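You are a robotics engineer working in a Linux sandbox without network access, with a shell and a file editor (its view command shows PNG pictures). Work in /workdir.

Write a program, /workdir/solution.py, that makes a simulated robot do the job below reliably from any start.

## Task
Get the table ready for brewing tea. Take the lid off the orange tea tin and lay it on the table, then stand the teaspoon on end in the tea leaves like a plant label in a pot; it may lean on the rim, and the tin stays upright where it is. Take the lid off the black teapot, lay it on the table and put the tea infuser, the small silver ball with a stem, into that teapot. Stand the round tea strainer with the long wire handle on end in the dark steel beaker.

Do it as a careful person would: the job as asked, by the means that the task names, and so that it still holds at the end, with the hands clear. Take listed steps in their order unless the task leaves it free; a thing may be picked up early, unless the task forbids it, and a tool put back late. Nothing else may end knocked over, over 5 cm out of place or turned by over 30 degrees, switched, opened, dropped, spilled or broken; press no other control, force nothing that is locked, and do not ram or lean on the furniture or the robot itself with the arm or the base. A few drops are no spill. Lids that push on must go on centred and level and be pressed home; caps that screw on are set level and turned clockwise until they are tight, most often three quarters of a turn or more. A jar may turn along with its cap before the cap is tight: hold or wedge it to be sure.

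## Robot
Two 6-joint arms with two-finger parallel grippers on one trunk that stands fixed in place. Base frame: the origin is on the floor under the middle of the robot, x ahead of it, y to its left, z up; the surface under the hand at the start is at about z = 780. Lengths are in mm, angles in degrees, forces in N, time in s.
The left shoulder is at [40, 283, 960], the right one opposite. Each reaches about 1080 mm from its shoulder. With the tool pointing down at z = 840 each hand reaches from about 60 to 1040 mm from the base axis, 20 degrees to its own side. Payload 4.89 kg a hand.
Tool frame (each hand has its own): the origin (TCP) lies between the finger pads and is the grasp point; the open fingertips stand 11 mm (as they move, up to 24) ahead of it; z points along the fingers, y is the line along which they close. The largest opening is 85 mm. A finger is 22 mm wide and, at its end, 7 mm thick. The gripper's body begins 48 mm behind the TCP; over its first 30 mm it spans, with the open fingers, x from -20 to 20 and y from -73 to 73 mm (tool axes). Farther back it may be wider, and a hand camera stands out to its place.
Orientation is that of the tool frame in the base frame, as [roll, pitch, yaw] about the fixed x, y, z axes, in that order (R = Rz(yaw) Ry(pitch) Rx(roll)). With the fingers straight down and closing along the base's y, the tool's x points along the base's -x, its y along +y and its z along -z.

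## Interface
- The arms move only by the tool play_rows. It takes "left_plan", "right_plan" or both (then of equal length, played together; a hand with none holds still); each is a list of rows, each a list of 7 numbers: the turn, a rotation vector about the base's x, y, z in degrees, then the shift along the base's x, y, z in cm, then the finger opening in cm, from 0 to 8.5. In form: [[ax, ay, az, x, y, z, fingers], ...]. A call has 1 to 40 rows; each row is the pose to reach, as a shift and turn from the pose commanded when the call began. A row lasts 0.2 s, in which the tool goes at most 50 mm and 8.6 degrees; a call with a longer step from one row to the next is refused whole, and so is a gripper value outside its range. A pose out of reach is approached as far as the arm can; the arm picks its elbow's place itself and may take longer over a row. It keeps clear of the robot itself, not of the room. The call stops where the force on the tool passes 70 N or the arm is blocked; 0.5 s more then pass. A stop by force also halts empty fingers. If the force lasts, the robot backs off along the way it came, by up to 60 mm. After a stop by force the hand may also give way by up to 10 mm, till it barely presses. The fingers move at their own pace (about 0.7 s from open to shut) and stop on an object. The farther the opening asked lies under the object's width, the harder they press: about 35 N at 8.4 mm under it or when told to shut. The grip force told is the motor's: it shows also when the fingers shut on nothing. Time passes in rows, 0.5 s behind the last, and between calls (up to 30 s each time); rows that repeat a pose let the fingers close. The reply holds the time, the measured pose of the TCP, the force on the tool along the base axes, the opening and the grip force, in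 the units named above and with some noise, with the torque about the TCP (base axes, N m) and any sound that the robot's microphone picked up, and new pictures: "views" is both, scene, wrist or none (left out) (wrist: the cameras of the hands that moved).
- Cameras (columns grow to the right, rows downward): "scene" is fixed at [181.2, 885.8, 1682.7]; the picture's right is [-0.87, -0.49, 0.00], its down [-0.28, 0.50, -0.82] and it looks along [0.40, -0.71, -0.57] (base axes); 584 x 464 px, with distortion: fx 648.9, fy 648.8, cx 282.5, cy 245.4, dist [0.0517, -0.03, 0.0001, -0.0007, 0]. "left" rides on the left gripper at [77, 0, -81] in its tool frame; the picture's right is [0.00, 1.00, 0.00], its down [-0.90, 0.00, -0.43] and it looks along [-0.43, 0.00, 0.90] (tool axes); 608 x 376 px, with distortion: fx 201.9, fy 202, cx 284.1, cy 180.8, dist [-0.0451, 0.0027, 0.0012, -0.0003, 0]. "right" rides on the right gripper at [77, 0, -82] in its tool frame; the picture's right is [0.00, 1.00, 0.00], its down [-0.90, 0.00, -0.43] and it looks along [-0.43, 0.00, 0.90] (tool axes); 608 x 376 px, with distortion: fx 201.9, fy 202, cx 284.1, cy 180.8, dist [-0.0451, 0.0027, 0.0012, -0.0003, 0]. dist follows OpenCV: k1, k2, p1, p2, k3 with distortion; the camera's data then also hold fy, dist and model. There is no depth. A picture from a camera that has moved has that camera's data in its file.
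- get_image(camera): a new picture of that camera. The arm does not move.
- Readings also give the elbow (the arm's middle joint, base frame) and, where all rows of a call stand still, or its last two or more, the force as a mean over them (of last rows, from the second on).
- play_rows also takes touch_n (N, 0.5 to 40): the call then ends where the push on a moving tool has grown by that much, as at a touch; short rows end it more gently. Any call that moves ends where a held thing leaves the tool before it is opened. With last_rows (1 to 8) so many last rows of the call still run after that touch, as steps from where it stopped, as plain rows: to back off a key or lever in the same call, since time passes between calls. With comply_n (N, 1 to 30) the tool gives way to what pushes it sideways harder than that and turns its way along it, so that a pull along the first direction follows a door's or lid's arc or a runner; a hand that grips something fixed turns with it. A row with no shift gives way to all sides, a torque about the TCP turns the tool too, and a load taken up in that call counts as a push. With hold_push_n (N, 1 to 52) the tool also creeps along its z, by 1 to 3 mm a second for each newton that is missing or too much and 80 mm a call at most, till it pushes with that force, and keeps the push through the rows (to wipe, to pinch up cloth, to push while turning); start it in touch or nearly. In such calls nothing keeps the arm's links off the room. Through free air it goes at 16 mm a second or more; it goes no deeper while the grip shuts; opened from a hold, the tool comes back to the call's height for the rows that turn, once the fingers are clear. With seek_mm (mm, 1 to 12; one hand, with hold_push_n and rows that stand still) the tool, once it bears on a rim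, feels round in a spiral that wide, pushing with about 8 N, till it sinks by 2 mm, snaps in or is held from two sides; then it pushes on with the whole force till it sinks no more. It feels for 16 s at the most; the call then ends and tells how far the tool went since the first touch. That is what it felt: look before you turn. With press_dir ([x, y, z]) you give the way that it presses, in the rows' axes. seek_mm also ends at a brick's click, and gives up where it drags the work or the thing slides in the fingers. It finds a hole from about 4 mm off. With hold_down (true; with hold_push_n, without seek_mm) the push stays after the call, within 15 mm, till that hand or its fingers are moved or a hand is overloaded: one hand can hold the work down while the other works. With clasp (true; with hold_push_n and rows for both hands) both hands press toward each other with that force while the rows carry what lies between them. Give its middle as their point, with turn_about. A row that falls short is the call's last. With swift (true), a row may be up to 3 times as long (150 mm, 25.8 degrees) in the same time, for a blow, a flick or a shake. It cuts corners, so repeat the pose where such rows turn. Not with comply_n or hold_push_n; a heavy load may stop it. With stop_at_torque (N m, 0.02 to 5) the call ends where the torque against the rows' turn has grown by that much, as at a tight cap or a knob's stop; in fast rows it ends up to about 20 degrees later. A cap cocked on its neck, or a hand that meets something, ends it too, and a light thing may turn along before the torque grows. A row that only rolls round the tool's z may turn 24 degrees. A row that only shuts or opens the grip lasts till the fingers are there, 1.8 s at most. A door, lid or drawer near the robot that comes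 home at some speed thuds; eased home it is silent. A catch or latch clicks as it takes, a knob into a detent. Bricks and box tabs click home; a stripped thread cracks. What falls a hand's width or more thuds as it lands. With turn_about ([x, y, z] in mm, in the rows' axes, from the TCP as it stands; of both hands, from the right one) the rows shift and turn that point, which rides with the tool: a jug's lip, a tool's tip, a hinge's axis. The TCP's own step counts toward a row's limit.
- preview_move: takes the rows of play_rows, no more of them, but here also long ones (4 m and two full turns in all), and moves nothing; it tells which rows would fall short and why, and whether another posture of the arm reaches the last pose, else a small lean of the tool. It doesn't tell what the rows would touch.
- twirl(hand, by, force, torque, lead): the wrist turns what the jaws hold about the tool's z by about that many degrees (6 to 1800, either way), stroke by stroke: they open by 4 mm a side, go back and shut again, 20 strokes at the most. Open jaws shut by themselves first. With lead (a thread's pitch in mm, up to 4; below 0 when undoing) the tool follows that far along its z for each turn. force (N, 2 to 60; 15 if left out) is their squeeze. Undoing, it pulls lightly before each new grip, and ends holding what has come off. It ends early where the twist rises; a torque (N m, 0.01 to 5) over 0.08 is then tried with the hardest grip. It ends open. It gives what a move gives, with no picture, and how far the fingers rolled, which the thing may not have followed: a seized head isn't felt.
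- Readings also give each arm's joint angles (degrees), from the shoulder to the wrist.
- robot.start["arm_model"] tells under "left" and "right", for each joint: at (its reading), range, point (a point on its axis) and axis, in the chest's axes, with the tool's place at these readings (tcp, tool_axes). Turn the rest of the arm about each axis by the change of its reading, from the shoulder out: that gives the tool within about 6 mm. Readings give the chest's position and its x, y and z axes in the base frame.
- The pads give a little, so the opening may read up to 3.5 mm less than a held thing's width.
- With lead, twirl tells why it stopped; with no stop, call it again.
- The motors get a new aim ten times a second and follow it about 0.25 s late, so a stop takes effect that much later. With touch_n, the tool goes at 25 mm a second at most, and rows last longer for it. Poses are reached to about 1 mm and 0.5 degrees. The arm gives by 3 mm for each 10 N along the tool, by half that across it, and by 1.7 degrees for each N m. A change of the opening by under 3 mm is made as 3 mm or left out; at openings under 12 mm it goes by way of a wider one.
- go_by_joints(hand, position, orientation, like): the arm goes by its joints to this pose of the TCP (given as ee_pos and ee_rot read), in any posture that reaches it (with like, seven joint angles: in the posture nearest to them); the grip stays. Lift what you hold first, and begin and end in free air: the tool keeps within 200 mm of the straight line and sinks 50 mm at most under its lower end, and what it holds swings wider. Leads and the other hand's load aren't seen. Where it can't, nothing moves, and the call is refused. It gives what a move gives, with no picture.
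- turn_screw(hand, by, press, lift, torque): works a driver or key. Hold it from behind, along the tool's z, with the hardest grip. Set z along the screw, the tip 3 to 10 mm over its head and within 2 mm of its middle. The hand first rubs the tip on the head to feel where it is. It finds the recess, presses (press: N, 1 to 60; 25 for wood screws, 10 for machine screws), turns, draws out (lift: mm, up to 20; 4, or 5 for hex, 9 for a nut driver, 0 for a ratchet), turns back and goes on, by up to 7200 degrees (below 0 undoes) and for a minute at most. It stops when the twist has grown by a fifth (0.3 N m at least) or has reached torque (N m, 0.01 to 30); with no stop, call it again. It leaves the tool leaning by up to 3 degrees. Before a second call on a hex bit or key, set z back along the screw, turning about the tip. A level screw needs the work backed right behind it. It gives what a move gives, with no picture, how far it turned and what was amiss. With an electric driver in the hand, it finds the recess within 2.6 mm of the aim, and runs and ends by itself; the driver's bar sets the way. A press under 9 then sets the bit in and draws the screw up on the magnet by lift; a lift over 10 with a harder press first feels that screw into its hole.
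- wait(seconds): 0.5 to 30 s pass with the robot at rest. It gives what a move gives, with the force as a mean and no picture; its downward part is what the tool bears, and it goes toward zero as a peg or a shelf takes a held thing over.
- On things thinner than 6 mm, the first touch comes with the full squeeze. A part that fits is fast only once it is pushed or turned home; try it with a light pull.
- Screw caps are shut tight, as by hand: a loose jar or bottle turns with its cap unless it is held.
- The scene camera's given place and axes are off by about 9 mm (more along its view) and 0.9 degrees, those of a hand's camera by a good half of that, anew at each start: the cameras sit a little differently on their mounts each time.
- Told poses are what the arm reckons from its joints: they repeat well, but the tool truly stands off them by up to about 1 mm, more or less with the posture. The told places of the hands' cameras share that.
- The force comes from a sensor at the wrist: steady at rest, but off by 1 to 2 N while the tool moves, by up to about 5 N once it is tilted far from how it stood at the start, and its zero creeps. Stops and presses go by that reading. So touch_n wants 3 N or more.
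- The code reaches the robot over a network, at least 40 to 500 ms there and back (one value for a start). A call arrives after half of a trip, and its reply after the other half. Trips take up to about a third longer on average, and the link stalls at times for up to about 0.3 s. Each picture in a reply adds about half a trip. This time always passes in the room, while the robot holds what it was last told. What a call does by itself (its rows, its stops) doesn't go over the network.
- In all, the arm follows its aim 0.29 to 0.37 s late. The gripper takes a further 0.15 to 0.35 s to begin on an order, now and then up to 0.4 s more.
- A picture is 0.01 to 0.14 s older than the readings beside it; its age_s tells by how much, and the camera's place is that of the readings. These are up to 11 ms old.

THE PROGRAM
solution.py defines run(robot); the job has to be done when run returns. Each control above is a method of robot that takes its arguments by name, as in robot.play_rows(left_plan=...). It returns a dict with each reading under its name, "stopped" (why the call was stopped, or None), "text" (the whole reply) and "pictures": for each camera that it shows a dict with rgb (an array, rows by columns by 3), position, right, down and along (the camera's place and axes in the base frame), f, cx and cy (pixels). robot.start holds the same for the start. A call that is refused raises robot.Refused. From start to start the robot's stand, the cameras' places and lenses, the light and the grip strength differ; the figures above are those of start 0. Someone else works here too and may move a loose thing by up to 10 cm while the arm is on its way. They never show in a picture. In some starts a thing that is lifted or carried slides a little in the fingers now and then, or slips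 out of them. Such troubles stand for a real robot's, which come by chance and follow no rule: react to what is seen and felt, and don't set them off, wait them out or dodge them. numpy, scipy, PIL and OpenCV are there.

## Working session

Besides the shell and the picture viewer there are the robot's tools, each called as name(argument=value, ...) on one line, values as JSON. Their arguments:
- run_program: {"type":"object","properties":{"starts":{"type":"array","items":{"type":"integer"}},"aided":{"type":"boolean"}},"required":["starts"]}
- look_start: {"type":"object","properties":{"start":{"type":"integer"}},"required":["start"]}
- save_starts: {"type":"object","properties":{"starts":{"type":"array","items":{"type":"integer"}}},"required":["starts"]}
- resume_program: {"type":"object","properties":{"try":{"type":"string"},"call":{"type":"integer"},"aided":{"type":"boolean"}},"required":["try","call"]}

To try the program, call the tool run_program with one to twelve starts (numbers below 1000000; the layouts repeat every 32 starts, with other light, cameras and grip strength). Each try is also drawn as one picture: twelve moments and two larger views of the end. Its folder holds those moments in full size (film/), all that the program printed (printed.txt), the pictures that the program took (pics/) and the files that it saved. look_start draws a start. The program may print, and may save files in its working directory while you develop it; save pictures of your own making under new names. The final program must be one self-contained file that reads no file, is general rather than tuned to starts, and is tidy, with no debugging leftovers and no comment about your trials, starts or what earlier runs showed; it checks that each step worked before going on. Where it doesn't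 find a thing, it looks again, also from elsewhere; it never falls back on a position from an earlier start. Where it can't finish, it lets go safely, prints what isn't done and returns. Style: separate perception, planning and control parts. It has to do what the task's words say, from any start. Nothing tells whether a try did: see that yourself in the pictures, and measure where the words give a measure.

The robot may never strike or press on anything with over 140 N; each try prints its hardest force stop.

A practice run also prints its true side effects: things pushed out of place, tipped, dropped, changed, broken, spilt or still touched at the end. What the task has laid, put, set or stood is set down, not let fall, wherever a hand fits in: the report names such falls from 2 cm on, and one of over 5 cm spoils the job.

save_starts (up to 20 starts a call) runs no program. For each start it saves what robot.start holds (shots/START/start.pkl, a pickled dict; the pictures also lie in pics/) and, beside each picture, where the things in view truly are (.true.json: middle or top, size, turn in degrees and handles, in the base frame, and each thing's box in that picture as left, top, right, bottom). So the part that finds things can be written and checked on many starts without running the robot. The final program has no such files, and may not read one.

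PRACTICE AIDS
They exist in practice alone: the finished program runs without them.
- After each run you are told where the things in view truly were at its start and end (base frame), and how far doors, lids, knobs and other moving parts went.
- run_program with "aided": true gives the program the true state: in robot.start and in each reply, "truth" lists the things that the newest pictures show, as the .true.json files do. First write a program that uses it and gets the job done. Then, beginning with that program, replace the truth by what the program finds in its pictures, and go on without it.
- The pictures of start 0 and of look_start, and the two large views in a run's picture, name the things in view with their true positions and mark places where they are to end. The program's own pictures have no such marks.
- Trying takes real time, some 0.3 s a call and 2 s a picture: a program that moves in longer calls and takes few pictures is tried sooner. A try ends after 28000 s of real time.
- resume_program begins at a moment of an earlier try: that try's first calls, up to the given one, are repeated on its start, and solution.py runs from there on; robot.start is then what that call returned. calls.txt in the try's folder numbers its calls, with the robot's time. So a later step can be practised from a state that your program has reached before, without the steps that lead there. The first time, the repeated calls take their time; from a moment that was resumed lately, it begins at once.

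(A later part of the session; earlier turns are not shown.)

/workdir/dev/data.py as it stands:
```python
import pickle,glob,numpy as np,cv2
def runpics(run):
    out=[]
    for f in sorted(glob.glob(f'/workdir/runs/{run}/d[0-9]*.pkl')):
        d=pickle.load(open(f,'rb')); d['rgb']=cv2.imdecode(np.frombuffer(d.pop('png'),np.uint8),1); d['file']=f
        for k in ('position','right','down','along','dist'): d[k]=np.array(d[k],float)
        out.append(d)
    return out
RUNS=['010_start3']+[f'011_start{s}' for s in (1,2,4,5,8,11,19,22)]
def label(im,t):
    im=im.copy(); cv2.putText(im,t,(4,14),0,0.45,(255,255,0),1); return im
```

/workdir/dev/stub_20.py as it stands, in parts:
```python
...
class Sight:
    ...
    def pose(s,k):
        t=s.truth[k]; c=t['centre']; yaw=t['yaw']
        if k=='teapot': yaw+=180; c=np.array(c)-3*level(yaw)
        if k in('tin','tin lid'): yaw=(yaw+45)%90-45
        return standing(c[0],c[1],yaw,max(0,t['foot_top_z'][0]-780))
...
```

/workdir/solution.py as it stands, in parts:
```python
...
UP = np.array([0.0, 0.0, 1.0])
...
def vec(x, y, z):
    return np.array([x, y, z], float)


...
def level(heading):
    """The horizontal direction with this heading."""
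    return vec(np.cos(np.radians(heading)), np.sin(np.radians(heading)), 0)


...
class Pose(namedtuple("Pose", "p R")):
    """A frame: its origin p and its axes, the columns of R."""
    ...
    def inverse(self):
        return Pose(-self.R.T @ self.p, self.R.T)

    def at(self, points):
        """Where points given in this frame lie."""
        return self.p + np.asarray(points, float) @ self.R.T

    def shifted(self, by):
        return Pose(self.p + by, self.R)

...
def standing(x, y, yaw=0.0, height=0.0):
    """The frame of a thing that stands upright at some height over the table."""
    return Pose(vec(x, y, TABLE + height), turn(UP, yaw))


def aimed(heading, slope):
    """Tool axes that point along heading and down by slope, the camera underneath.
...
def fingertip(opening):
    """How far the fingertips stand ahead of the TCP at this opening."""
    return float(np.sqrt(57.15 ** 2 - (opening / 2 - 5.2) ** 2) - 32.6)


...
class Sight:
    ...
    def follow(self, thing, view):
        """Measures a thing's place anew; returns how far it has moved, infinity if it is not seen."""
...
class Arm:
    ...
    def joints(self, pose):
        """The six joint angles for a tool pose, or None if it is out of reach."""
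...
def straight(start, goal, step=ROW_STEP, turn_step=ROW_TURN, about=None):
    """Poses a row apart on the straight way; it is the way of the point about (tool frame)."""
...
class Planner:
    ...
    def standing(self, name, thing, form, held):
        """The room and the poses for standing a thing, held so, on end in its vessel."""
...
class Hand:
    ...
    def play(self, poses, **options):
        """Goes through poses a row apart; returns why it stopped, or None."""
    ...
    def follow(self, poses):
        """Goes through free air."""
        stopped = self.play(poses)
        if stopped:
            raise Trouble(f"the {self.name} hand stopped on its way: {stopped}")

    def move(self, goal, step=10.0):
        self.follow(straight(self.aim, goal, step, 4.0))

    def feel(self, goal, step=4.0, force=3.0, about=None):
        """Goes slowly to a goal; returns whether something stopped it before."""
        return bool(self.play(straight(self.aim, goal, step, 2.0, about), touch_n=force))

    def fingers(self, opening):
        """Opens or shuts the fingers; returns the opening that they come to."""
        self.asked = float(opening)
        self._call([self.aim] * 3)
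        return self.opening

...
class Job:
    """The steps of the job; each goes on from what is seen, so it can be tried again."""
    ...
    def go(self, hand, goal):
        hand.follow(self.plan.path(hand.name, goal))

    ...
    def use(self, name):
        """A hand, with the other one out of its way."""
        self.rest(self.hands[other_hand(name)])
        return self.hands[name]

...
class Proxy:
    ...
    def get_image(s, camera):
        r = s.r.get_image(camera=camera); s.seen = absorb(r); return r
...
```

```bash
cd /workdir/dev; cat > x_probe.py <<'E'

import builtins, random
LOG=open('log.txt','w')
def print(*a): builtins.print(*a,file=LOG,flush=True)
np.set_printoptions(suppress=True, precision=1, linewidth=220)
def run(robot):
    j=Job(robot); L=j.hands['left']; rng=random.Random(1)
    def truth():
        r=robot.get_image(camera='left'); return [t for t in r['truth'] if t['name']=='teaspoon'][0]
    def frame(t):
        return standing(*(np.array(t['centre'])+47*level(t['yaw']))[:2],t['yaw'])
    j.use('left'); j.go(L,Pose(vec(640,180,1000),aimed(0,90)))
    t=truth(); print(t); T=frame(t); home=T
    def corner(x,y,tilt,w):
        R=aimed(180,90+tilt); return Pose(vec(x,y,0)-(fingertip(w)*R[:,2]-11*R[:,0]),R)
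    def profile(T):
        L.fingers(0); L.follow(straight(L.aim,(T@corner(-110,30,33,0)).shifted(30*UP)))
        out=[]
        for x,y in [(-90,30)]+[(x,0) for x in range(-110,-25,10)]:
            g=T@corner(x,y,33,0); L.move(g.shifted(19*UP),20); L.feel(g.shifted(-3*UP),1.5); out.append((x,y,round(L.pose.p[2]-g.p[2],1))); L.move(g.shifted(19*UP),20)
        print('profile',out)
    profile(T); L.move(L.aim.shifted(50*UP))
    for x,tilt,drop in [(-94,33,0),(-87,33,0),(-80,33,0),(-73,33,0),(-80,43,0),(-73,43,0),(-66,43,40),(-87,33,40),(-80,43,40),(-73,43,40),(-66,43,40),(-80,43,40),(-73,43,40),(-66,43,40)]:
        t=truth(); T=frame(t); g=T@corner(x,0,tilt,8); L.asked=28
        if j.plan.arms['left'].joints(g) is None: print('unreachable',t); break
        j.go(L,g.shifted(70*UP)); L.move(g.shifted(15*UP),20); L.feel(g.shifted(-3*UP)); z=L.pose.p[2]-g.p[2]
        w=L.fingers(0); h0=L.pose.inverse().at(t['centre']); L.move(L.aim.shifted(50*UP)); w1=L.opening; a=L.aim
        s=L.play([a.shifted(k*UP) for k in (40,80,120,160,120,80,40,0)]); t2=truth()
        print(x,tilt,'rest tilt',t['tilt'],'z',round(z,1),'w',w,w1,L.opening,'slide',L.pose.inverse().at(t2['centre'])-h0,'tilt',t2['tilt'],s and s[:60])
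        if L.opening>1:
            g=home@corner(x,0,tilt,8)
            j.go(L,g.shifted((drop+10)*UP))
            if not drop: L.feel(g.shifted(-2*UP))
        L.fingers(28); L.move(L.aim.shifted(60*UP),20)
E
cat src/*.py x_probe.py > ../solution.py
```

```text
(no output)
```

run_program(starts=[1,2,4], aided=true)

```text
start 1: the program crashed; ended at 184 s after 102 calls; force stops 0; side effects: none; picture: runs/016_start1/film.png
truly, at the start (base frame, mm): tea strainer middle [530.0, 20.0, 804.0], turned 0.0 degrees; beaker top [700.0, 300.0, 784.0], turned -90.0 degrees; tea tin middle [780.0, 150.0, 836.0], turned -90.0 degrees; teaspoon middle [610.0, 180.0, 787.0], turned 90.0 degrees; teapot lid middle [730.0, -150.0, 896.0], turned -90.0 degrees; slab table guest end top [820.0, 0.0, 780.0], turned -90.0 degrees; tea infuser middle [550.0, -150.0, 835.0], turned -90.0 degrees; lid middle [780.0, 150.0, 887.0], turned -90.0 degrees; steel beaker middle [700.0, 300.0, 833.0], turned -90.0 degrees; dark teapot middle [730.0, -147.0, 833.0], turned -90.0 degrees
truly, at the end (base frame, mm): tea strainer middle [524.0, 16.0, 804.0], turned -4.0 degrees; beaker top [700.0, 300.0, 784.0], turned -90.0 degrees; tea tin middle [780.0, 150.0, 836.0], turned -90.0 degrees; teaspoon middle [610.0, 176.0, 787.0], turned 91.0 degrees; tea tin top [780.0, 150.0, 784.0], turned -90.0 degrees; teapot lid middle [730.0, -150.0, 896.0], turned -90.0 degrees; slab table guest end top [820.0, 0.0, 780.0], turned -90.0 degrees; tea infuser middle [550.0, -150.0, 835.0], turned -90.0 degrees; lid middle [780.0, 150.0, 887.0], turned -90.0 degrees; steel beaker middle [700.0, 300.0, 833.0], turned -90.0 degrees; dark teapot middle [730.0, -147.0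, 833.0], turned -90.0 degrees
Traceback (most recent call last):
  File "solution.py", line 1487, in run
    w=L.fingers(0); h0=L.pose.inverse().at(t['centre']); L.move(L.aim.shifted(50*UP)); w1=L.opening; a=L.aim
                                                         ~~~~~~^^^^^^^^^^^^^^^^^^^^^^
  File "solution.py", line 1145, in move
    self.follow(straight(self.aim, goal, step, 4.0))
    ~~~~~~~~~~~^^^^^^^^^^^^^^^^^^^^^^^^^^^^^^^^^^^^^
  File "solution.py", line 1142, in follow
    raise Trouble(f"the {self.name} hand stopped on its way: {stopped}")
<run_path>.Trouble: the left hand stopped on its way: stopped in row 6 (left hand): the held thing left the tool; the commanded pose is now the measured one

start 2: the program ran to its end; ended at 325 s after 196 calls; force stops 0; side effects: none; picture: runs/016_start2/film.png
truly, at the start (base frame, mm): tea strainer middle [580.0, 20.0, 804.0], turned 0.0 degrees; beaker top [750.0, 300.0, 784.0], turned -90.0 degrees; tea tin middle [830.0, 150.0, 836.0], turned -90.0 degrees; teaspoon middle [660.0, 180.0, 787.0], turned 90.0 degrees; tea tin top [830.0, 150.0, 784.0], turned -90.0 degrees; teapot lid middle [780.0, -150.0, 896.0], turned -90.0 degrees; slab table guest end top [870.0, 0.0, 780.0], turned -90.0 degrees; tea infuser middle [600.0, -150.0, 835.0], turned -90.0 degrees; dark teapot middle [780.0, -147.0, 833.0], turned -90.0 degrees; steel beaker middle [750.0, 300.0, 833.0], turned -90.0 degrees; lid middle [830.0, 150.0, 887.0], turned -90.0 degrees
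truly, at the end (base frame, mm): tea strainer middle [580.0, 20.0, 804.0], turned 0.0 degrees; beaker top [750.0, 300.0, 784.0], turned -90.0 degrees; tea tin middle [830.0, 150.0, 836.0], turned -90.0 degrees; teaspoon middle [661.0, 167.0, 787.0], turned 89.0 degrees; tea tin top [830.0, 150.0, 784.0], turned -90.0 degrees; slab table guest end top [870.0, 0.0, 780.0], turned -90.0 degrees; tea infuser middle [600.0, -150.0, 835.0], turned -90.0 degrees; lid middle [830.0, 150.0, 887.0], turned -90.0 degrees; steel beaker middle [750.0, 300.0, 833.0], turned -90.0 degrees; dark teapot middle [780.0, -147.0, 833.0], turned -90.0 degrees

start 4: the program ran to its end; ended at 299 s after 196 calls; force stops 0; side effects: none; picture: runs/016_start4/film.png
truly, at the start (base frame, mm): tea strainer middle [530.0, 20.0, 804.0], turned 0.0 degrees; beaker top [700.0, 300.0, 784.0], turned -90.0 degrees; tea tin middle [780.0, 150.0, 836.0], turned -90.0 degrees; teaspoon middle [610.0, 180.0, 787.0], turned 90.0 degrees; teapot lid middle [730.0, -150.0, 896.0], turned -90.0 degrees; slab table guest end top [820.0, 0.0, 780.0], turned -90.0 degrees; tea infuser middle [550.0, -150.0, 835.0], turned -90.0 degrees; steel beaker middle [700.0, 300.0, 833.0], turned -90.0 degrees; lid middle [780.0, 150.0, 887.0], turned -90.0 degrees; dark teapot middle [730.0, -147.0, 833.0], turned -90.0 degrees
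truly, at the end (base frame, mm): tea strainer middle [530.0, 20.0, 804.0], turned 0.0 degrees; beaker top [700.0, 300.0, 784.0], turned -90.0 degrees; tea tin middle [780.0, 150.0, 836.0], turned -90.0 degrees; teaspoon middle [612.0, 165.0, 787.0], turned 89.0 degrees; tea tin top [780.0, 150.0, 784.0], turned -90.0 degrees; teapot lid middle [730.0, -150.0, 896.0], turned -90.0 degrees; slab table guest end top [820.0, 0.0, 780.0], turned -90.0 degrees; tea infuser middle [550.0, -150.0, 835.0], turned -90.0 degrees; lid middle [780.0, 150.0, 887.0], turned -90.0 degrees; steel beaker middle [700.0, 300.0, 833.0], turned -90.0 degrees; dark teapot middle [730.0, -147.0, 833.0], turned -90.0 degrees
```

```bash
cd /workdir/runs; cat 016_*/log.txt | sed 's/np.float64//g' | cut -c1-250
```

```text
{'name': 'teaspoon', 'centre': [610.0, 180.0, 787.0], 'size': [140.0, 29.0, 14.0], 'yaw': 90.0, 'tilt': 0, 'foot_top_z': [780.0, 794.0], 'handles': [[610.0, 160.0, 787.0]]}
profile [(-90, 30, (-0.9)), (-110, 0, (10.1)), (-100, 0, (11.1)), (-90, 0, (12.4)), (-80, 0, (11.2)), (-70, 0, (5.1)), (-60, 0, (3.5)), (-50, 0, (4.1)), (-40, 0, (3.6)), (-30, 0, (-0.8))]
-94 33 rest tilt 13 z -1.4 w 2.9 1.9 1.9 slide [ 0.6  3.2 -1.1] tilt 78 None
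-87 33 rest tilt 18 z -1.2 w 8.4 8.4 2.4 slide [-2.9 -3.2  5. ] tilt 96 None
-80 33 rest tilt 0 z -1.0 w 7.9 7.9 7.9 slide [ 0.6 -0.5 -0.2] tilt 3 None
-73 33 rest tilt 0 z -1.3 w 7.7 7.7 7.7 slide [ 0.1 -0.2  0.3] tilt 1 None
-80 43 rest tilt 0 z -1.2 w 7.9 7.9 7.9 slide [-0.8  0.   0.2] tilt 3 None
{'name': 'teaspoon', 'centre': [660.0, 180.0, 787.0], 'size': [140.0, 29.0, 14.0], 'yaw': 90.0, 'tilt': 0, 'foot_top_z': [780.0, 794.0], 'handles': [[660.0, 160.0, 787.0]]}
profile [(-90, 30, (-0.3)), (-110, 0, (-0.2)), (-100, 0, (-0.4)), (-90, 0, (-0.5)), (-80, 0, (-0.3)), (-70, 0, (-0.5)), (-60, 0, (-0.4)), (-50, 0, (-0.3)), (-40, 0, (-0.5)), (-30, 0, (-0.3))]
-94 33 rest tilt 18 z -0.6 w 2.3 2.1 2.1 slide [ 1.3 -3.7 -1.8] tilt 86 None
-87 33 rest tilt 18 z -0.8 w 8.5 8.5 8.5 slide [0.  0.1 0.2] tilt 17 None
-80 33 rest tilt 18 z -0.8 w 8.1 8.1 8.1 slide [ 0.2  0.5 -0.5] tilt 17 None
-73 33 rest tilt 18 z -0.8 w 7.6 7.6 7.6 slide [-0.  -0.7 -0.1] tilt 17 None
-80 43 rest tilt 18 z -0.6 w 8.1 8.1 8.1 slide [ 0.5  0.4 -0.1] tilt 16 None
-73 43 rest tilt 18 z -0.5 w 7.6 7.6 7.6 slide [-0.1 -0.6 -0.1] tilt 18 None
-66 43 rest tilt 18 z -0.7 w 7.1 7.1 7.1 slide [ 0.3 -0.  -0.3] tilt 17 None
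-87 33 rest tilt 0 z -0.6 w 8.5 8.5 8.5 slide [ 0.3  0.5 -0.4] tilt 0 None
-80 43 rest tilt 0 z -0.7 w 8.1 8.1 8.1 slide [ 0.3  0.1 -0.5] tilt 2 None
-73 43 rest tilt 18 z -0.7 w 7.6 7.6 7.6 slide [ 0.1  0.  -0.2] tilt 18 None
-66 43 rest tilt 18 z -0.7 w 7.1 7.1 7.1 slide [ 0.3 -0.3 -0.4] tilt 17 None
-80 43 rest tilt 18 z -0.5 w 8.1 8.1 8.1 slide [ 0.6 -0.   0.1] tilt 16 None
-73 43 rest tilt 18 z -0.6 w 7.6 7.6 7.6 slide [-0.  -0.1 -0.6] tilt 16 None
-66 43 rest tilt 5 z -0.9 w 7.1 7.1 7.1 slide [ 0.   0.2 -0.4] tilt 5 None
{'name': 'teaspoon', 'centre': [610.0, 180.0, 787.0], 'size': [140.0, 29.0, 14.0], 'yaw': 90.0, 'tilt': 0, 'foot_top_z': [780.0, 794.0], 'handles': [[610.0, 161.0, 787.0]]}
profile [(-90, 30, (-0.7)), (-110, 0, (2.2)), (-100, 0, (1.7)), (-90, 0, (2.8)), (-80, 0, (4.7)), (-70, 0, (6.7)), (-60, 0, (8.4)), (-50, 0, (10.0)), (-40, 0, (11.4)), (-30, 0, (12.9))]
-94 33 rest tilt 5 z -1.1 w 8.7 8.7 8.7 slide [-0.5  0.1  0. ] tilt 3 None
-87 33 rest tilt 5 z -1.2 w 8.4 8.4 8.4 slide [ 0.8 -0.4  0.1] tilt 4 None
-80 33 rest tilt 5 z -1.1 w 8.1 8.1 8.1 slide [-0.3  0.  -0.8] tilt 5 None
-73 33 rest tilt 5 z -1.1 w 7.5 7.5 7.5 slide [-0.5 -0.1 -0.7] tilt 2 None
-80 43 rest tilt 0 z -1.1 w 8.1 8.1 8.1 slide [ 0.2 -0.2 -0.5] tilt 0 None
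-73 43 rest tilt 0 z -0.9 w 7.5 7.5 7.5 slide [ 0.2  0.2 -0.4] tilt 0 None
-66 43 rest tilt 0 z -0.9 w 7.2 7.2 7.2 slide [-0.3  0.2 -0.6] tilt 1 None
-87 33 rest tilt 0 z -1.0 w 8.4 8.4 8.4 slide [ 0.7  0.2 -0.2] tilt 2 None
-80 43 rest tilt 5 z -0.9 w 8.1 8.1 8.1 slide [-0.1  0.  -0.6] tilt 4 None
-73 43 rest tilt 5 z -0.9 w 7.5 7.5 7.5 slide [ 0.1 -0.4 -0.2] tilt 3 None
-66 43 rest tilt 3 z -1.0 w 7.2 7.2 7.2 slide [ 0.1  0.4 -0.2] tilt 2 None
-80 43 rest tilt 5 z -0.9 w 8.1 8.1 8.1 slide [ 0.2  0.4 -0.1] tilt 5 None
-73 43 rest tilt 0 z -1.0 w 7.5 7.5 7.5 slide [0.9 0.1 0.3] tilt 0 None
-66 43 rest tilt 0 z -0.7 w 7.2 7.2 7.2 slide [-0.1  0.4  0.1] tilt 0 None
```

```bash
cd /workdir/runs; grep -h "^  spoon\|plant " 010*/printed.txt 011*/printed.txt | cut -c1-170; cd ../dev; python - <<'E'
from data import *; from common import *
ims=[]
for r in ('011_start1','011_start2'):
    P=runpics(r); s=[p for p in P if p['tag'] in('inspect tin',)]
    ims+=[p for p in s]
out=[]
for p in ims[:4]:
    im=p['rgb'][90:290,184:384]; im=(255*(im/255.)**0.5).astype(np.uint8); out.append(cv2.resize(im,None,fx=3,fy=3,interpolation=cv2.INTER_CUBIC))
cv2.imwrite('z.png',np.vstack([np.hstack(out[:2]),np.hstack(out[2:])])[...,::-1])
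E
```

```text
  plant [ 0.79 -0.26 -0.55] [866. 154. 899.]
  plant stop True [-0.4  0.5 -1.1]
  spoon {'name': 'teaspoon', 'centre': [883.0, 143.0, 855.0], 'size': [140.0, 29.0, 14.0], 'yaw': 52.0, 'tilt': 92, 'foot_top_z': [784.0, 926.0], 'handles': [[882.0, 141.
  plant [ 0.78 -0.29 -0.55] [767. 155. 898.]
  plant stop True [ 0.4 -0.7 -1.2]
  spoon {'name': 'teaspoon', 'centre': [780.0, 145.0, 855.0], 'size': [140.0, 29.0, 14.0], 'yaw': 34.0, 'tilt': 93, 'foot_top_z': [784.0, 926.0], 'handles': [[779.0, 144.
  plant [ 0.79 -0.28 -0.55] [817. 155. 898.]
  plant stop True [-0.2  0.4 -1.3]
  spoon {'name': 'teaspoon', 'centre': [831.0, 146.0, 856.0], 'size': [140.0, 29.0, 14.0], 'yaw': 27.0, 'tilt': 94, 'foot_top_z': [785.0, 927.0], 'handles': [[829.0, 145.
  plant [ 0.79 -0.28 -0.55] [816. 155. 899.]
  plant stop True [-1.  -0.4  0.6]
  spoon {'name': 'teaspoon', 'centre': [840.0, 143.0, 856.0], 'size': [140.0, 29.0, 14.0], 'yaw': 122.0, 'tilt': 85, 'foot_top_z': [785.0, 927.0], 'handles': [[841.0, 141
  plant [ 0.79 -0.28 -0.55] [816. 155. 898.]
  plant stop True [-1.3 -0.3  0.2]
  spoon {'name': 'teaspoon', 'centre': [827.0, 142.0, 855.0], 'size': [140.0, 29.0, 14.0], 'yaw': 27.0, 'tilt': 95, 'foot_top_z': [784.0, 926.0], 'handles': [[825.0, 141.
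  plant [ 0.79 -0.28 -0.55] [816. 155. 899.]
  plant stop True [-0.3  0.1 -0.8]
  spoon {'name': 'teaspoon', 'centre': [829.0, 153.0, 856.0], 'size': [140.0, 29.0, 14.0], 'yaw': -37.0, 'tilt': 97, 'foot_top_z': [785.0, 926.0], 'handles': [[827.0, 155
  plant [ 0.77 -0.31 -0.55] [771. 144. 899.]
  plant stop True [-0.5  0.4 -0.5]
  spoon {'name': 'teaspoon', 'centre': [782.0, 135.0, 855.0], 'size': [140.0, 29.0, 14.0], 'yaw': 10.0, 'tilt': 96, 'foot_top_z': [784.0, 925.0], 'handles': [[780.0, 135.
  plant [ 0.79 -0.28 -0.55] [816. 156. 899.]
  plant stop False [-0.3  0.1 -2.6]
  spoon {'name': 'teaspoon', 'centre': [829.0, 151.0, 859.0], 'size': [140.0, 29.0, 14.0], 'yaw': 16.0, 'tilt': 93, 'foot_top_z': [789.0, 930.0], 'handles': [[828.0, 151.
```

View /workdir/dev/z.png

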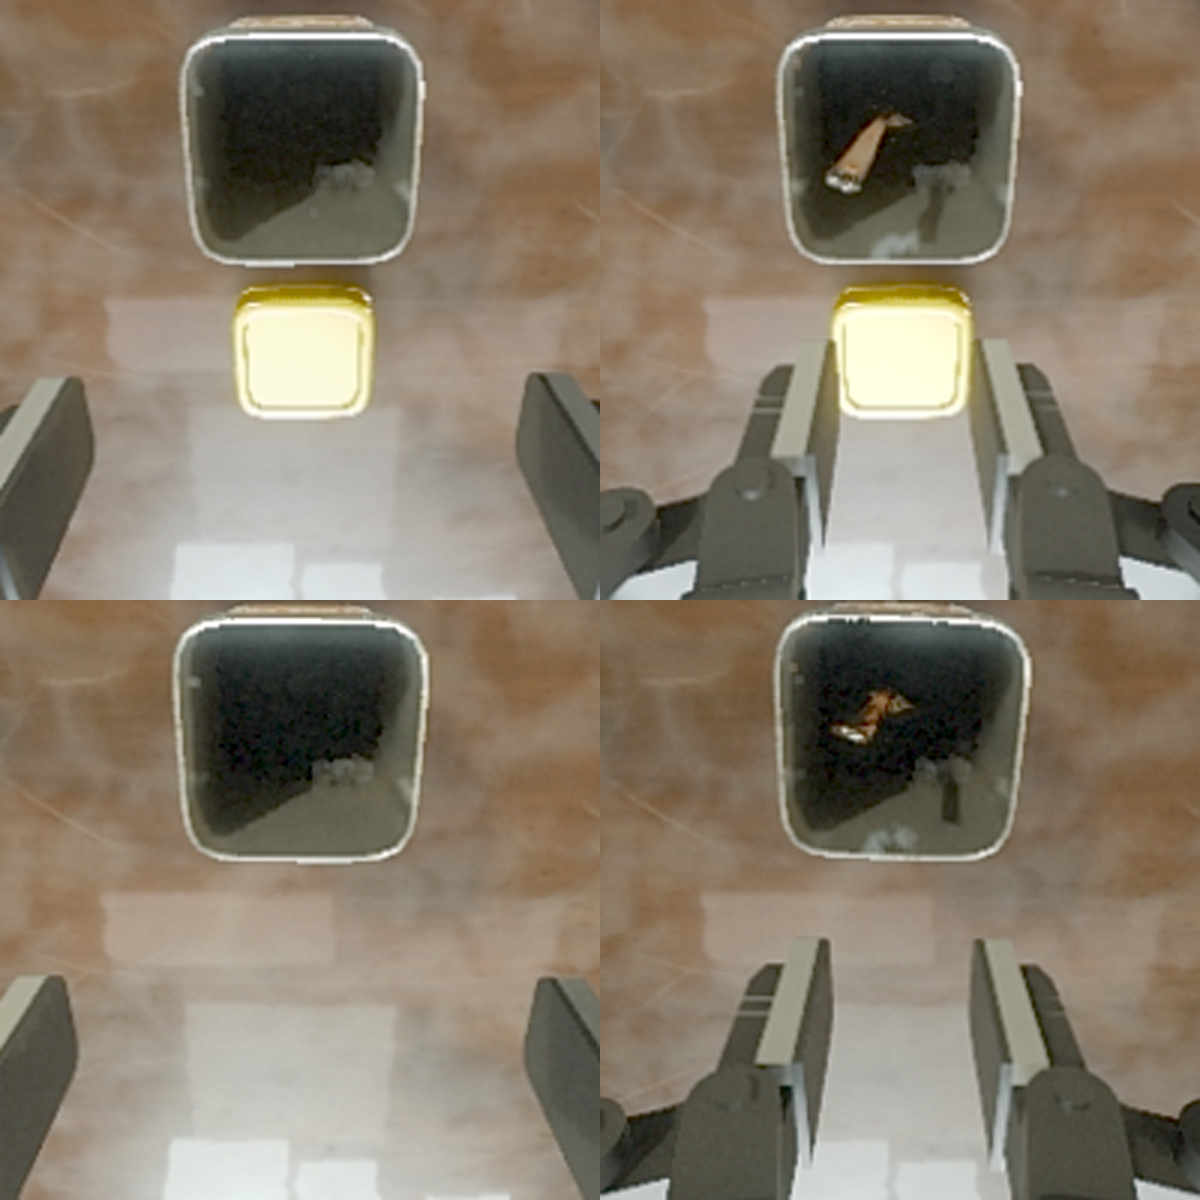

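```bash
cd /workdir/dev && wc -l src/*.py wrap.py && cat build.sh && cat src/10_geometry.py src/20_camera.py
```

```text
  123 src/10_geometry.py
  137 src/20_camera.py
  174 src/25_match.py
  132 src/30_things.py
  118 src/35_sight.py
  397 src/40_planning.py
   78 src/50_control.py
  301 src/60_job.py
   81 wrap.py
 1541 total
#!/bin/bash
# build.sh final | dev ['{drops}']
cd /workdir/dev
cat src/*.py > /workdir/solution.py
if [ "$1" = dev ]; then cat wrap.py >> /workdir/solution.py; echo "DROPS = ${2:-{\}}" >> /workdir/solution.py; fi
python -m pyflakes /workdir/solution.py 2>/dev/null; python -c "import ast;ast.parse(open('/workdir/solution.py').read())"; tail -1 /workdir/solution.py; wc -l /workdir/solution.py
"""Sets the table for brewing tea with a two-armed robot.

Parts: geometry, perception (what lies where), planning (which poses and
paths are free), control (rows for the arms) and the job itself.
Lengths are in mm and angles in degrees; poses are in the base frame.
"""
from collections import namedtuple
from functools import lru_cache
from itertools import combinations, product

import cv2
import numpy as np
from scipy.ndimage import maximum_filter
from scipy.optimize import least_squares
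from scipy.spatial.transform import Rotation

# =============================================================================
# Geometry
# =============================================================================

TABLE = 780.0
UP = np.array([0.0, 0.0, 1.0])
HANDS = ("left", "right")


class Trouble(Exception):
    """A step did not go as planned; the message says how."""


class Slip(Trouble):
    """A held thing has left the fingers."""


class NoRoom(Trouble):
    """No pose or path is both within reach and clear."""


class GiveUp(Trouble):
    """Trying again would not help."""


def vec(x, y, z):
    return np.array([x, y, z], float)


def unit(v):
    return v / np.linalg.norm(v, axis=-1, keepdims=True)


def turn(axis, degrees):
    """The rotation by so many degrees about an axis."""
    return Rotation.from_rotvec(np.radians(degrees) * unit(np.asarray(axis, float))).as_matrix()


def turn_vector(R):
    return Rotation.from_matrix(R).as_rotvec(degrees=True)


def level(heading):
    """The horizontal direction with this heading."""
    return vec(np.cos(np.radians(heading)), np.sin(np.radians(heading)), 0)


def heading_of(v):
    return float(np.degrees(np.arctan2(v[1], v[0])))


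class Pose(namedtuple("Pose", "p R")):
    """A frame: its origin p and its axes, the columns of R."""

    def __matmul__(self, other):
        return Pose(self.p + self.R @ other.p, self.R @ other.R)

    def inverse(self):
        return Pose(-self.R.T @ self.p, self.R.T)

    def at(self, points):
        """Where points given in this frame lie."""
        return self.p + np.asarray(points, float) @ self.R.T

    def shifted(self, by):
        return Pose(self.p + by, self.R)

    def turned(self, R, about):
        return Pose(about + R @ (self.p - about), R @ self.R)

    def backed(self, by):
        """Drawn back along its own z."""
        return self.shifted(-by * self.R[:, 2])

    @property
    def yaw(self):
        return heading_of(self.R[:, 0])


def moved_balls(pose, balls):
    """Balls (x, y, z, r) given in a frame, in the frame that it lies in."""
    return np.column_stack([pose.at(balls[:, :3]), balls[:, 3]])


def offset(a, b):
    """How far two poses are apart; two degrees count as a millimetre."""
    return np.linalg.norm(a.p - b.p) + np.linalg.norm(turn_vector(a.R @ b.R.T)) / 2


def standing(x, y, yaw=0.0, height=0.0):
    """The frame of a thing that stands upright at some height over the table."""
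    return Pose(vec(x, y, TABLE + height), turn(UP, yaw))


def aimed(heading, slope):
    """Tool axes that point along heading and down by slope, the camera underneath.

    Past a slope of 90 the tool points back, toward its camera's side.
    """
    z = level(heading) * np.cos(np.radians(slope)) - UP * np.sin(np.radians(slope))
    y = level(heading + 90)
    return np.column_stack([np.cross(y, z), y, z])


def fingertip(opening):
    """How far the fingertips stand ahead of the TCP at this opening."""
    return float(np.sqrt(57.15 ** 2 - (opening / 2 - 5.2) ** 2) - 32.6)


# =============================================================================
# Perception: pictures and the cameras' mounts
# =============================================================================

def blurred(image, sigma):
    return cv2.GaussianBlur(image, (0, 0), sigma)


def gripper_hulls(opening):
    """Convex pieces that cover the gripper, as corners in the tool frame."""
    half, tip = opening / 2, fingertip(opening)
    finger = [(half, tip), (half + 9, tip), (half + 17, tip - 20), (half + 17, tip - 38),
              (half, tip - 38)]
    links = [(half + 7, tip - 36), (half + 30, tip - 42), (half + 33, tip - 50), (66, -72),
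             (12, -72), (half + 4, tip - 48)]
    palm = [(0, -50), (30, -50), (30, -70), (0, -70)]
    return [np.array([(x, side * y, z) for x in (-depth, depth) for y, z in outline])
            for side in (-1, 1) for outline, depth in ((finger, 11), (links, 14), (palm, 20))]


class View:
    """A picture of a hand's camera, with the place that it was taken from."""

    def __init__(self, picture, tool, opening, carried=()):
        self.rgb = np.asarray(picture["rgb"], np.float32) / 255
        self.size = self.rgb.shape[1], self.rgb.shape[0]
        self.lens = np.array([[picture["f"], 0, picture["cx"]],
                              [0, picture.get("fy", picture["f"]), picture["cy"]], [0, 0, 1]])
        self.distortion = np.array(picture.get("dist", np.zeros(5)), float)
        axes = np.column_stack([picture[axis] for axis in ("right", "down", "along")])
        self.told = Pose(np.array(picture["position"], float), Rotation.from_matrix(axes).as_matrix())
        self.tool, self.opening, self.carried = tool, opening, carried
        self.mount(np.zeros(6), margin=14)

    def corrected(self, error):
        """The camera's pose given its mount's error: a shift and a turn in its own axes."""
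        return self.told @ Pose(error[:3], Rotation.from_rotvec(error[3:], degrees=True).as_matrix())

    def mount(self, error, margin=3):
        """Takes the mount's error into account and marks what the gripper and its load leave clear."""
        self.camera = self.corrected(error)
        covered = np.zeros(self.rgb.shape[:2], np.uint8)
        for hull in gripper_hulls(self.opening):
            corners = np.column_stack(self.project(self.tool.at(hull), reach=np.inf))
            cv2.fillConvexPoly(covered, cv2.convexHull(corners.round().astype(np.int32)), 1)
        for *centre, radius in self.carried:
            size = self.lens[0, 0] * radius / np.linalg.norm(centre - self.camera.p)
            cv2.circle(covered, tuple(map(int, self.project(np.array(centre)))), int(size), 1, -1)
        covered = cv2.dilate(covered, np.ones((2 * margin + 1, 2 * margin + 1), np.uint8))
        covered[:2], covered[-2:], covered[:, :2], covered[:, -2:] = 1, 1, 1, 1
        self.clear = (1 - covered).astype(np.float32)

    def pixels(self, local, reach=2.3):
        """Columns and rows of points given in the camera's axes; far out if they are not in view."""
        depth = np.maximum(local[..., 2], 1e-3)
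        x, y = local[..., 0] / depth, local[..., 1] / depth
        square = x * x + y * y
        hidden = square > reach ** 2
        square = np.minimum(square, 5.3)
        k1, k2, p1, p2, k3 = map(float, self.distortion)
        (fx, _, cx), (_, fy, cy) = self.lens[:2].tolist()
        gain = 1 + square * (k1 + square * (k2 + square * k3)) + 2 * (p1 * y + p2 * x)
        return (np.where(hidden, -99, fx * (x * gain + p2 * square) + cx).astype(np.float32),
                np.where(hidden, -99, fy * (y * gain + p1 * square) + cy).astype(np.float32))

    def project(self, points, reach=2.3):
        return self.pixels((points - self.camera.p) @ self.camera.R, reach)

    def sample(self, image, points):
        """An image's values where a grid of points is seen; zero outside the picture."""
        return cv2.remap(image, *self.project(points), cv2.INTER_LINEAR)


def table_grid(centre, reach, step):
    """Points of the table in a square about a centre; x grows with the row, y with the column."""
    steps = np.arange(-reach, reach + step / 2, step)
    x, y = np.meshgrid(centre[0] + steps, centre[1] + steps, indexing="ij")
    return np.stack([x, y, np.full_like(x, TABLE)], -1)


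def wood_grain(view, grid):
    """The table's grain as seen from straight above, and where the view shows it."""
    shade = np.log(blurred(view.rgb, 0.7) + 0.02) @ np.float32([0.3, 0.4, 0.3])
    flat = view.sample(shade, grid)
    steep = unit(view.camera.p - grid)[..., 2] > 0.6
    shown = steep & (view.sample(view.clear, grid) > 0.99)
    return np.clip(blurred(flat, 1.0) - blurred(flat, 4.0), -0.08, 0.08), shown


def grain_matches(first, second, grid, size=16, reach=9):
    """Pairs of table points that show the same grain in two flattened views."""
    (one, one_shown), (two, two_shown) = first, second
    step, wide, pairs = grid[1, 0, 0] - grid[0, 0, 0], size + reach, []
    for row in range(wide, grid.shape[0] - wide, size):
        for column in range(wide, grid.shape[1] - wide, size):
            patch = np.s_[row - size:row + size + 1, column - size:column + size + 1]
            window = np.s_[row - wide:row + wide + 1, column - wide:column + wide + 1]
            if not (one_shown[patch].all() and two_shown[window].all()):
                continue
            fit = cv2.matchTemplate(two[window], one[patch], cv2.TM_CCOEFF_NORMED)
            peak = np.array(np.unravel_index(fit.argmax(), fit.shape))
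            if fit.max() < 0.55 or peak.min() == 0 or peak.max() == 2 * reach:
                continue
            near = fit[peak[0] - 1:peak[0] + 2, peak[1] - 1:peak[1] + 2]
            fine = [(a - c) / (2 * (a - 2 * b + c)) for a, b, c in (near[:, 1], near[1])]
            shift = (peak - reach + fine) * step
            pairs.append((grid[row, column], grid[row, column] + (*shift, 0)))
    return np.array(pairs).reshape(-1, 2, 3)


def calibrate(views):
    """The error of a camera's mount: the one with which its views agree on the table's grain."""
    grid = table_grid(np.mean([view.camera.p for view in views], axis=0), 440, 2.0)
    error, spread = np.zeros(6), np.array([3, 3, 6, 0.35, 0.35, 0.35])
    for reach in (9, 4):
        grains, rays = [wood_grain(view, grid) for view in views], []
        for a, b in combinations(range(len(views)), 2):
            pairs = grain_matches(grains[a], grains[b], grid, reach=reach)
            rays.append([(views[k], views[k].camera.inverse().at(pairs[:, end]))
                         for end, k in enumerate((a, b))])

        def landing(view, ray, error):
            camera = view.corrected(error)
            way = ray @ camera.R.T
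            return camera.p[:2] + way[:, :2] * (TABLE - camera.p[2]) / way[:, 2:]

        def misfit(error):
            apart = [(landing(*a, error) - landing(*b, error)).ravel() for a, b in rays]
            return np.concatenate(apart + [error / spread / 2])

        for scale in (3.0, 0.6):
            error = least_squares(misfit, error, loss="cauchy", f_scale=scale, x_scale=spread).x
        for view in views:
            view.mount(error)
    return error, int((np.abs(misfit(error)) < 1).sum() // 2)
```

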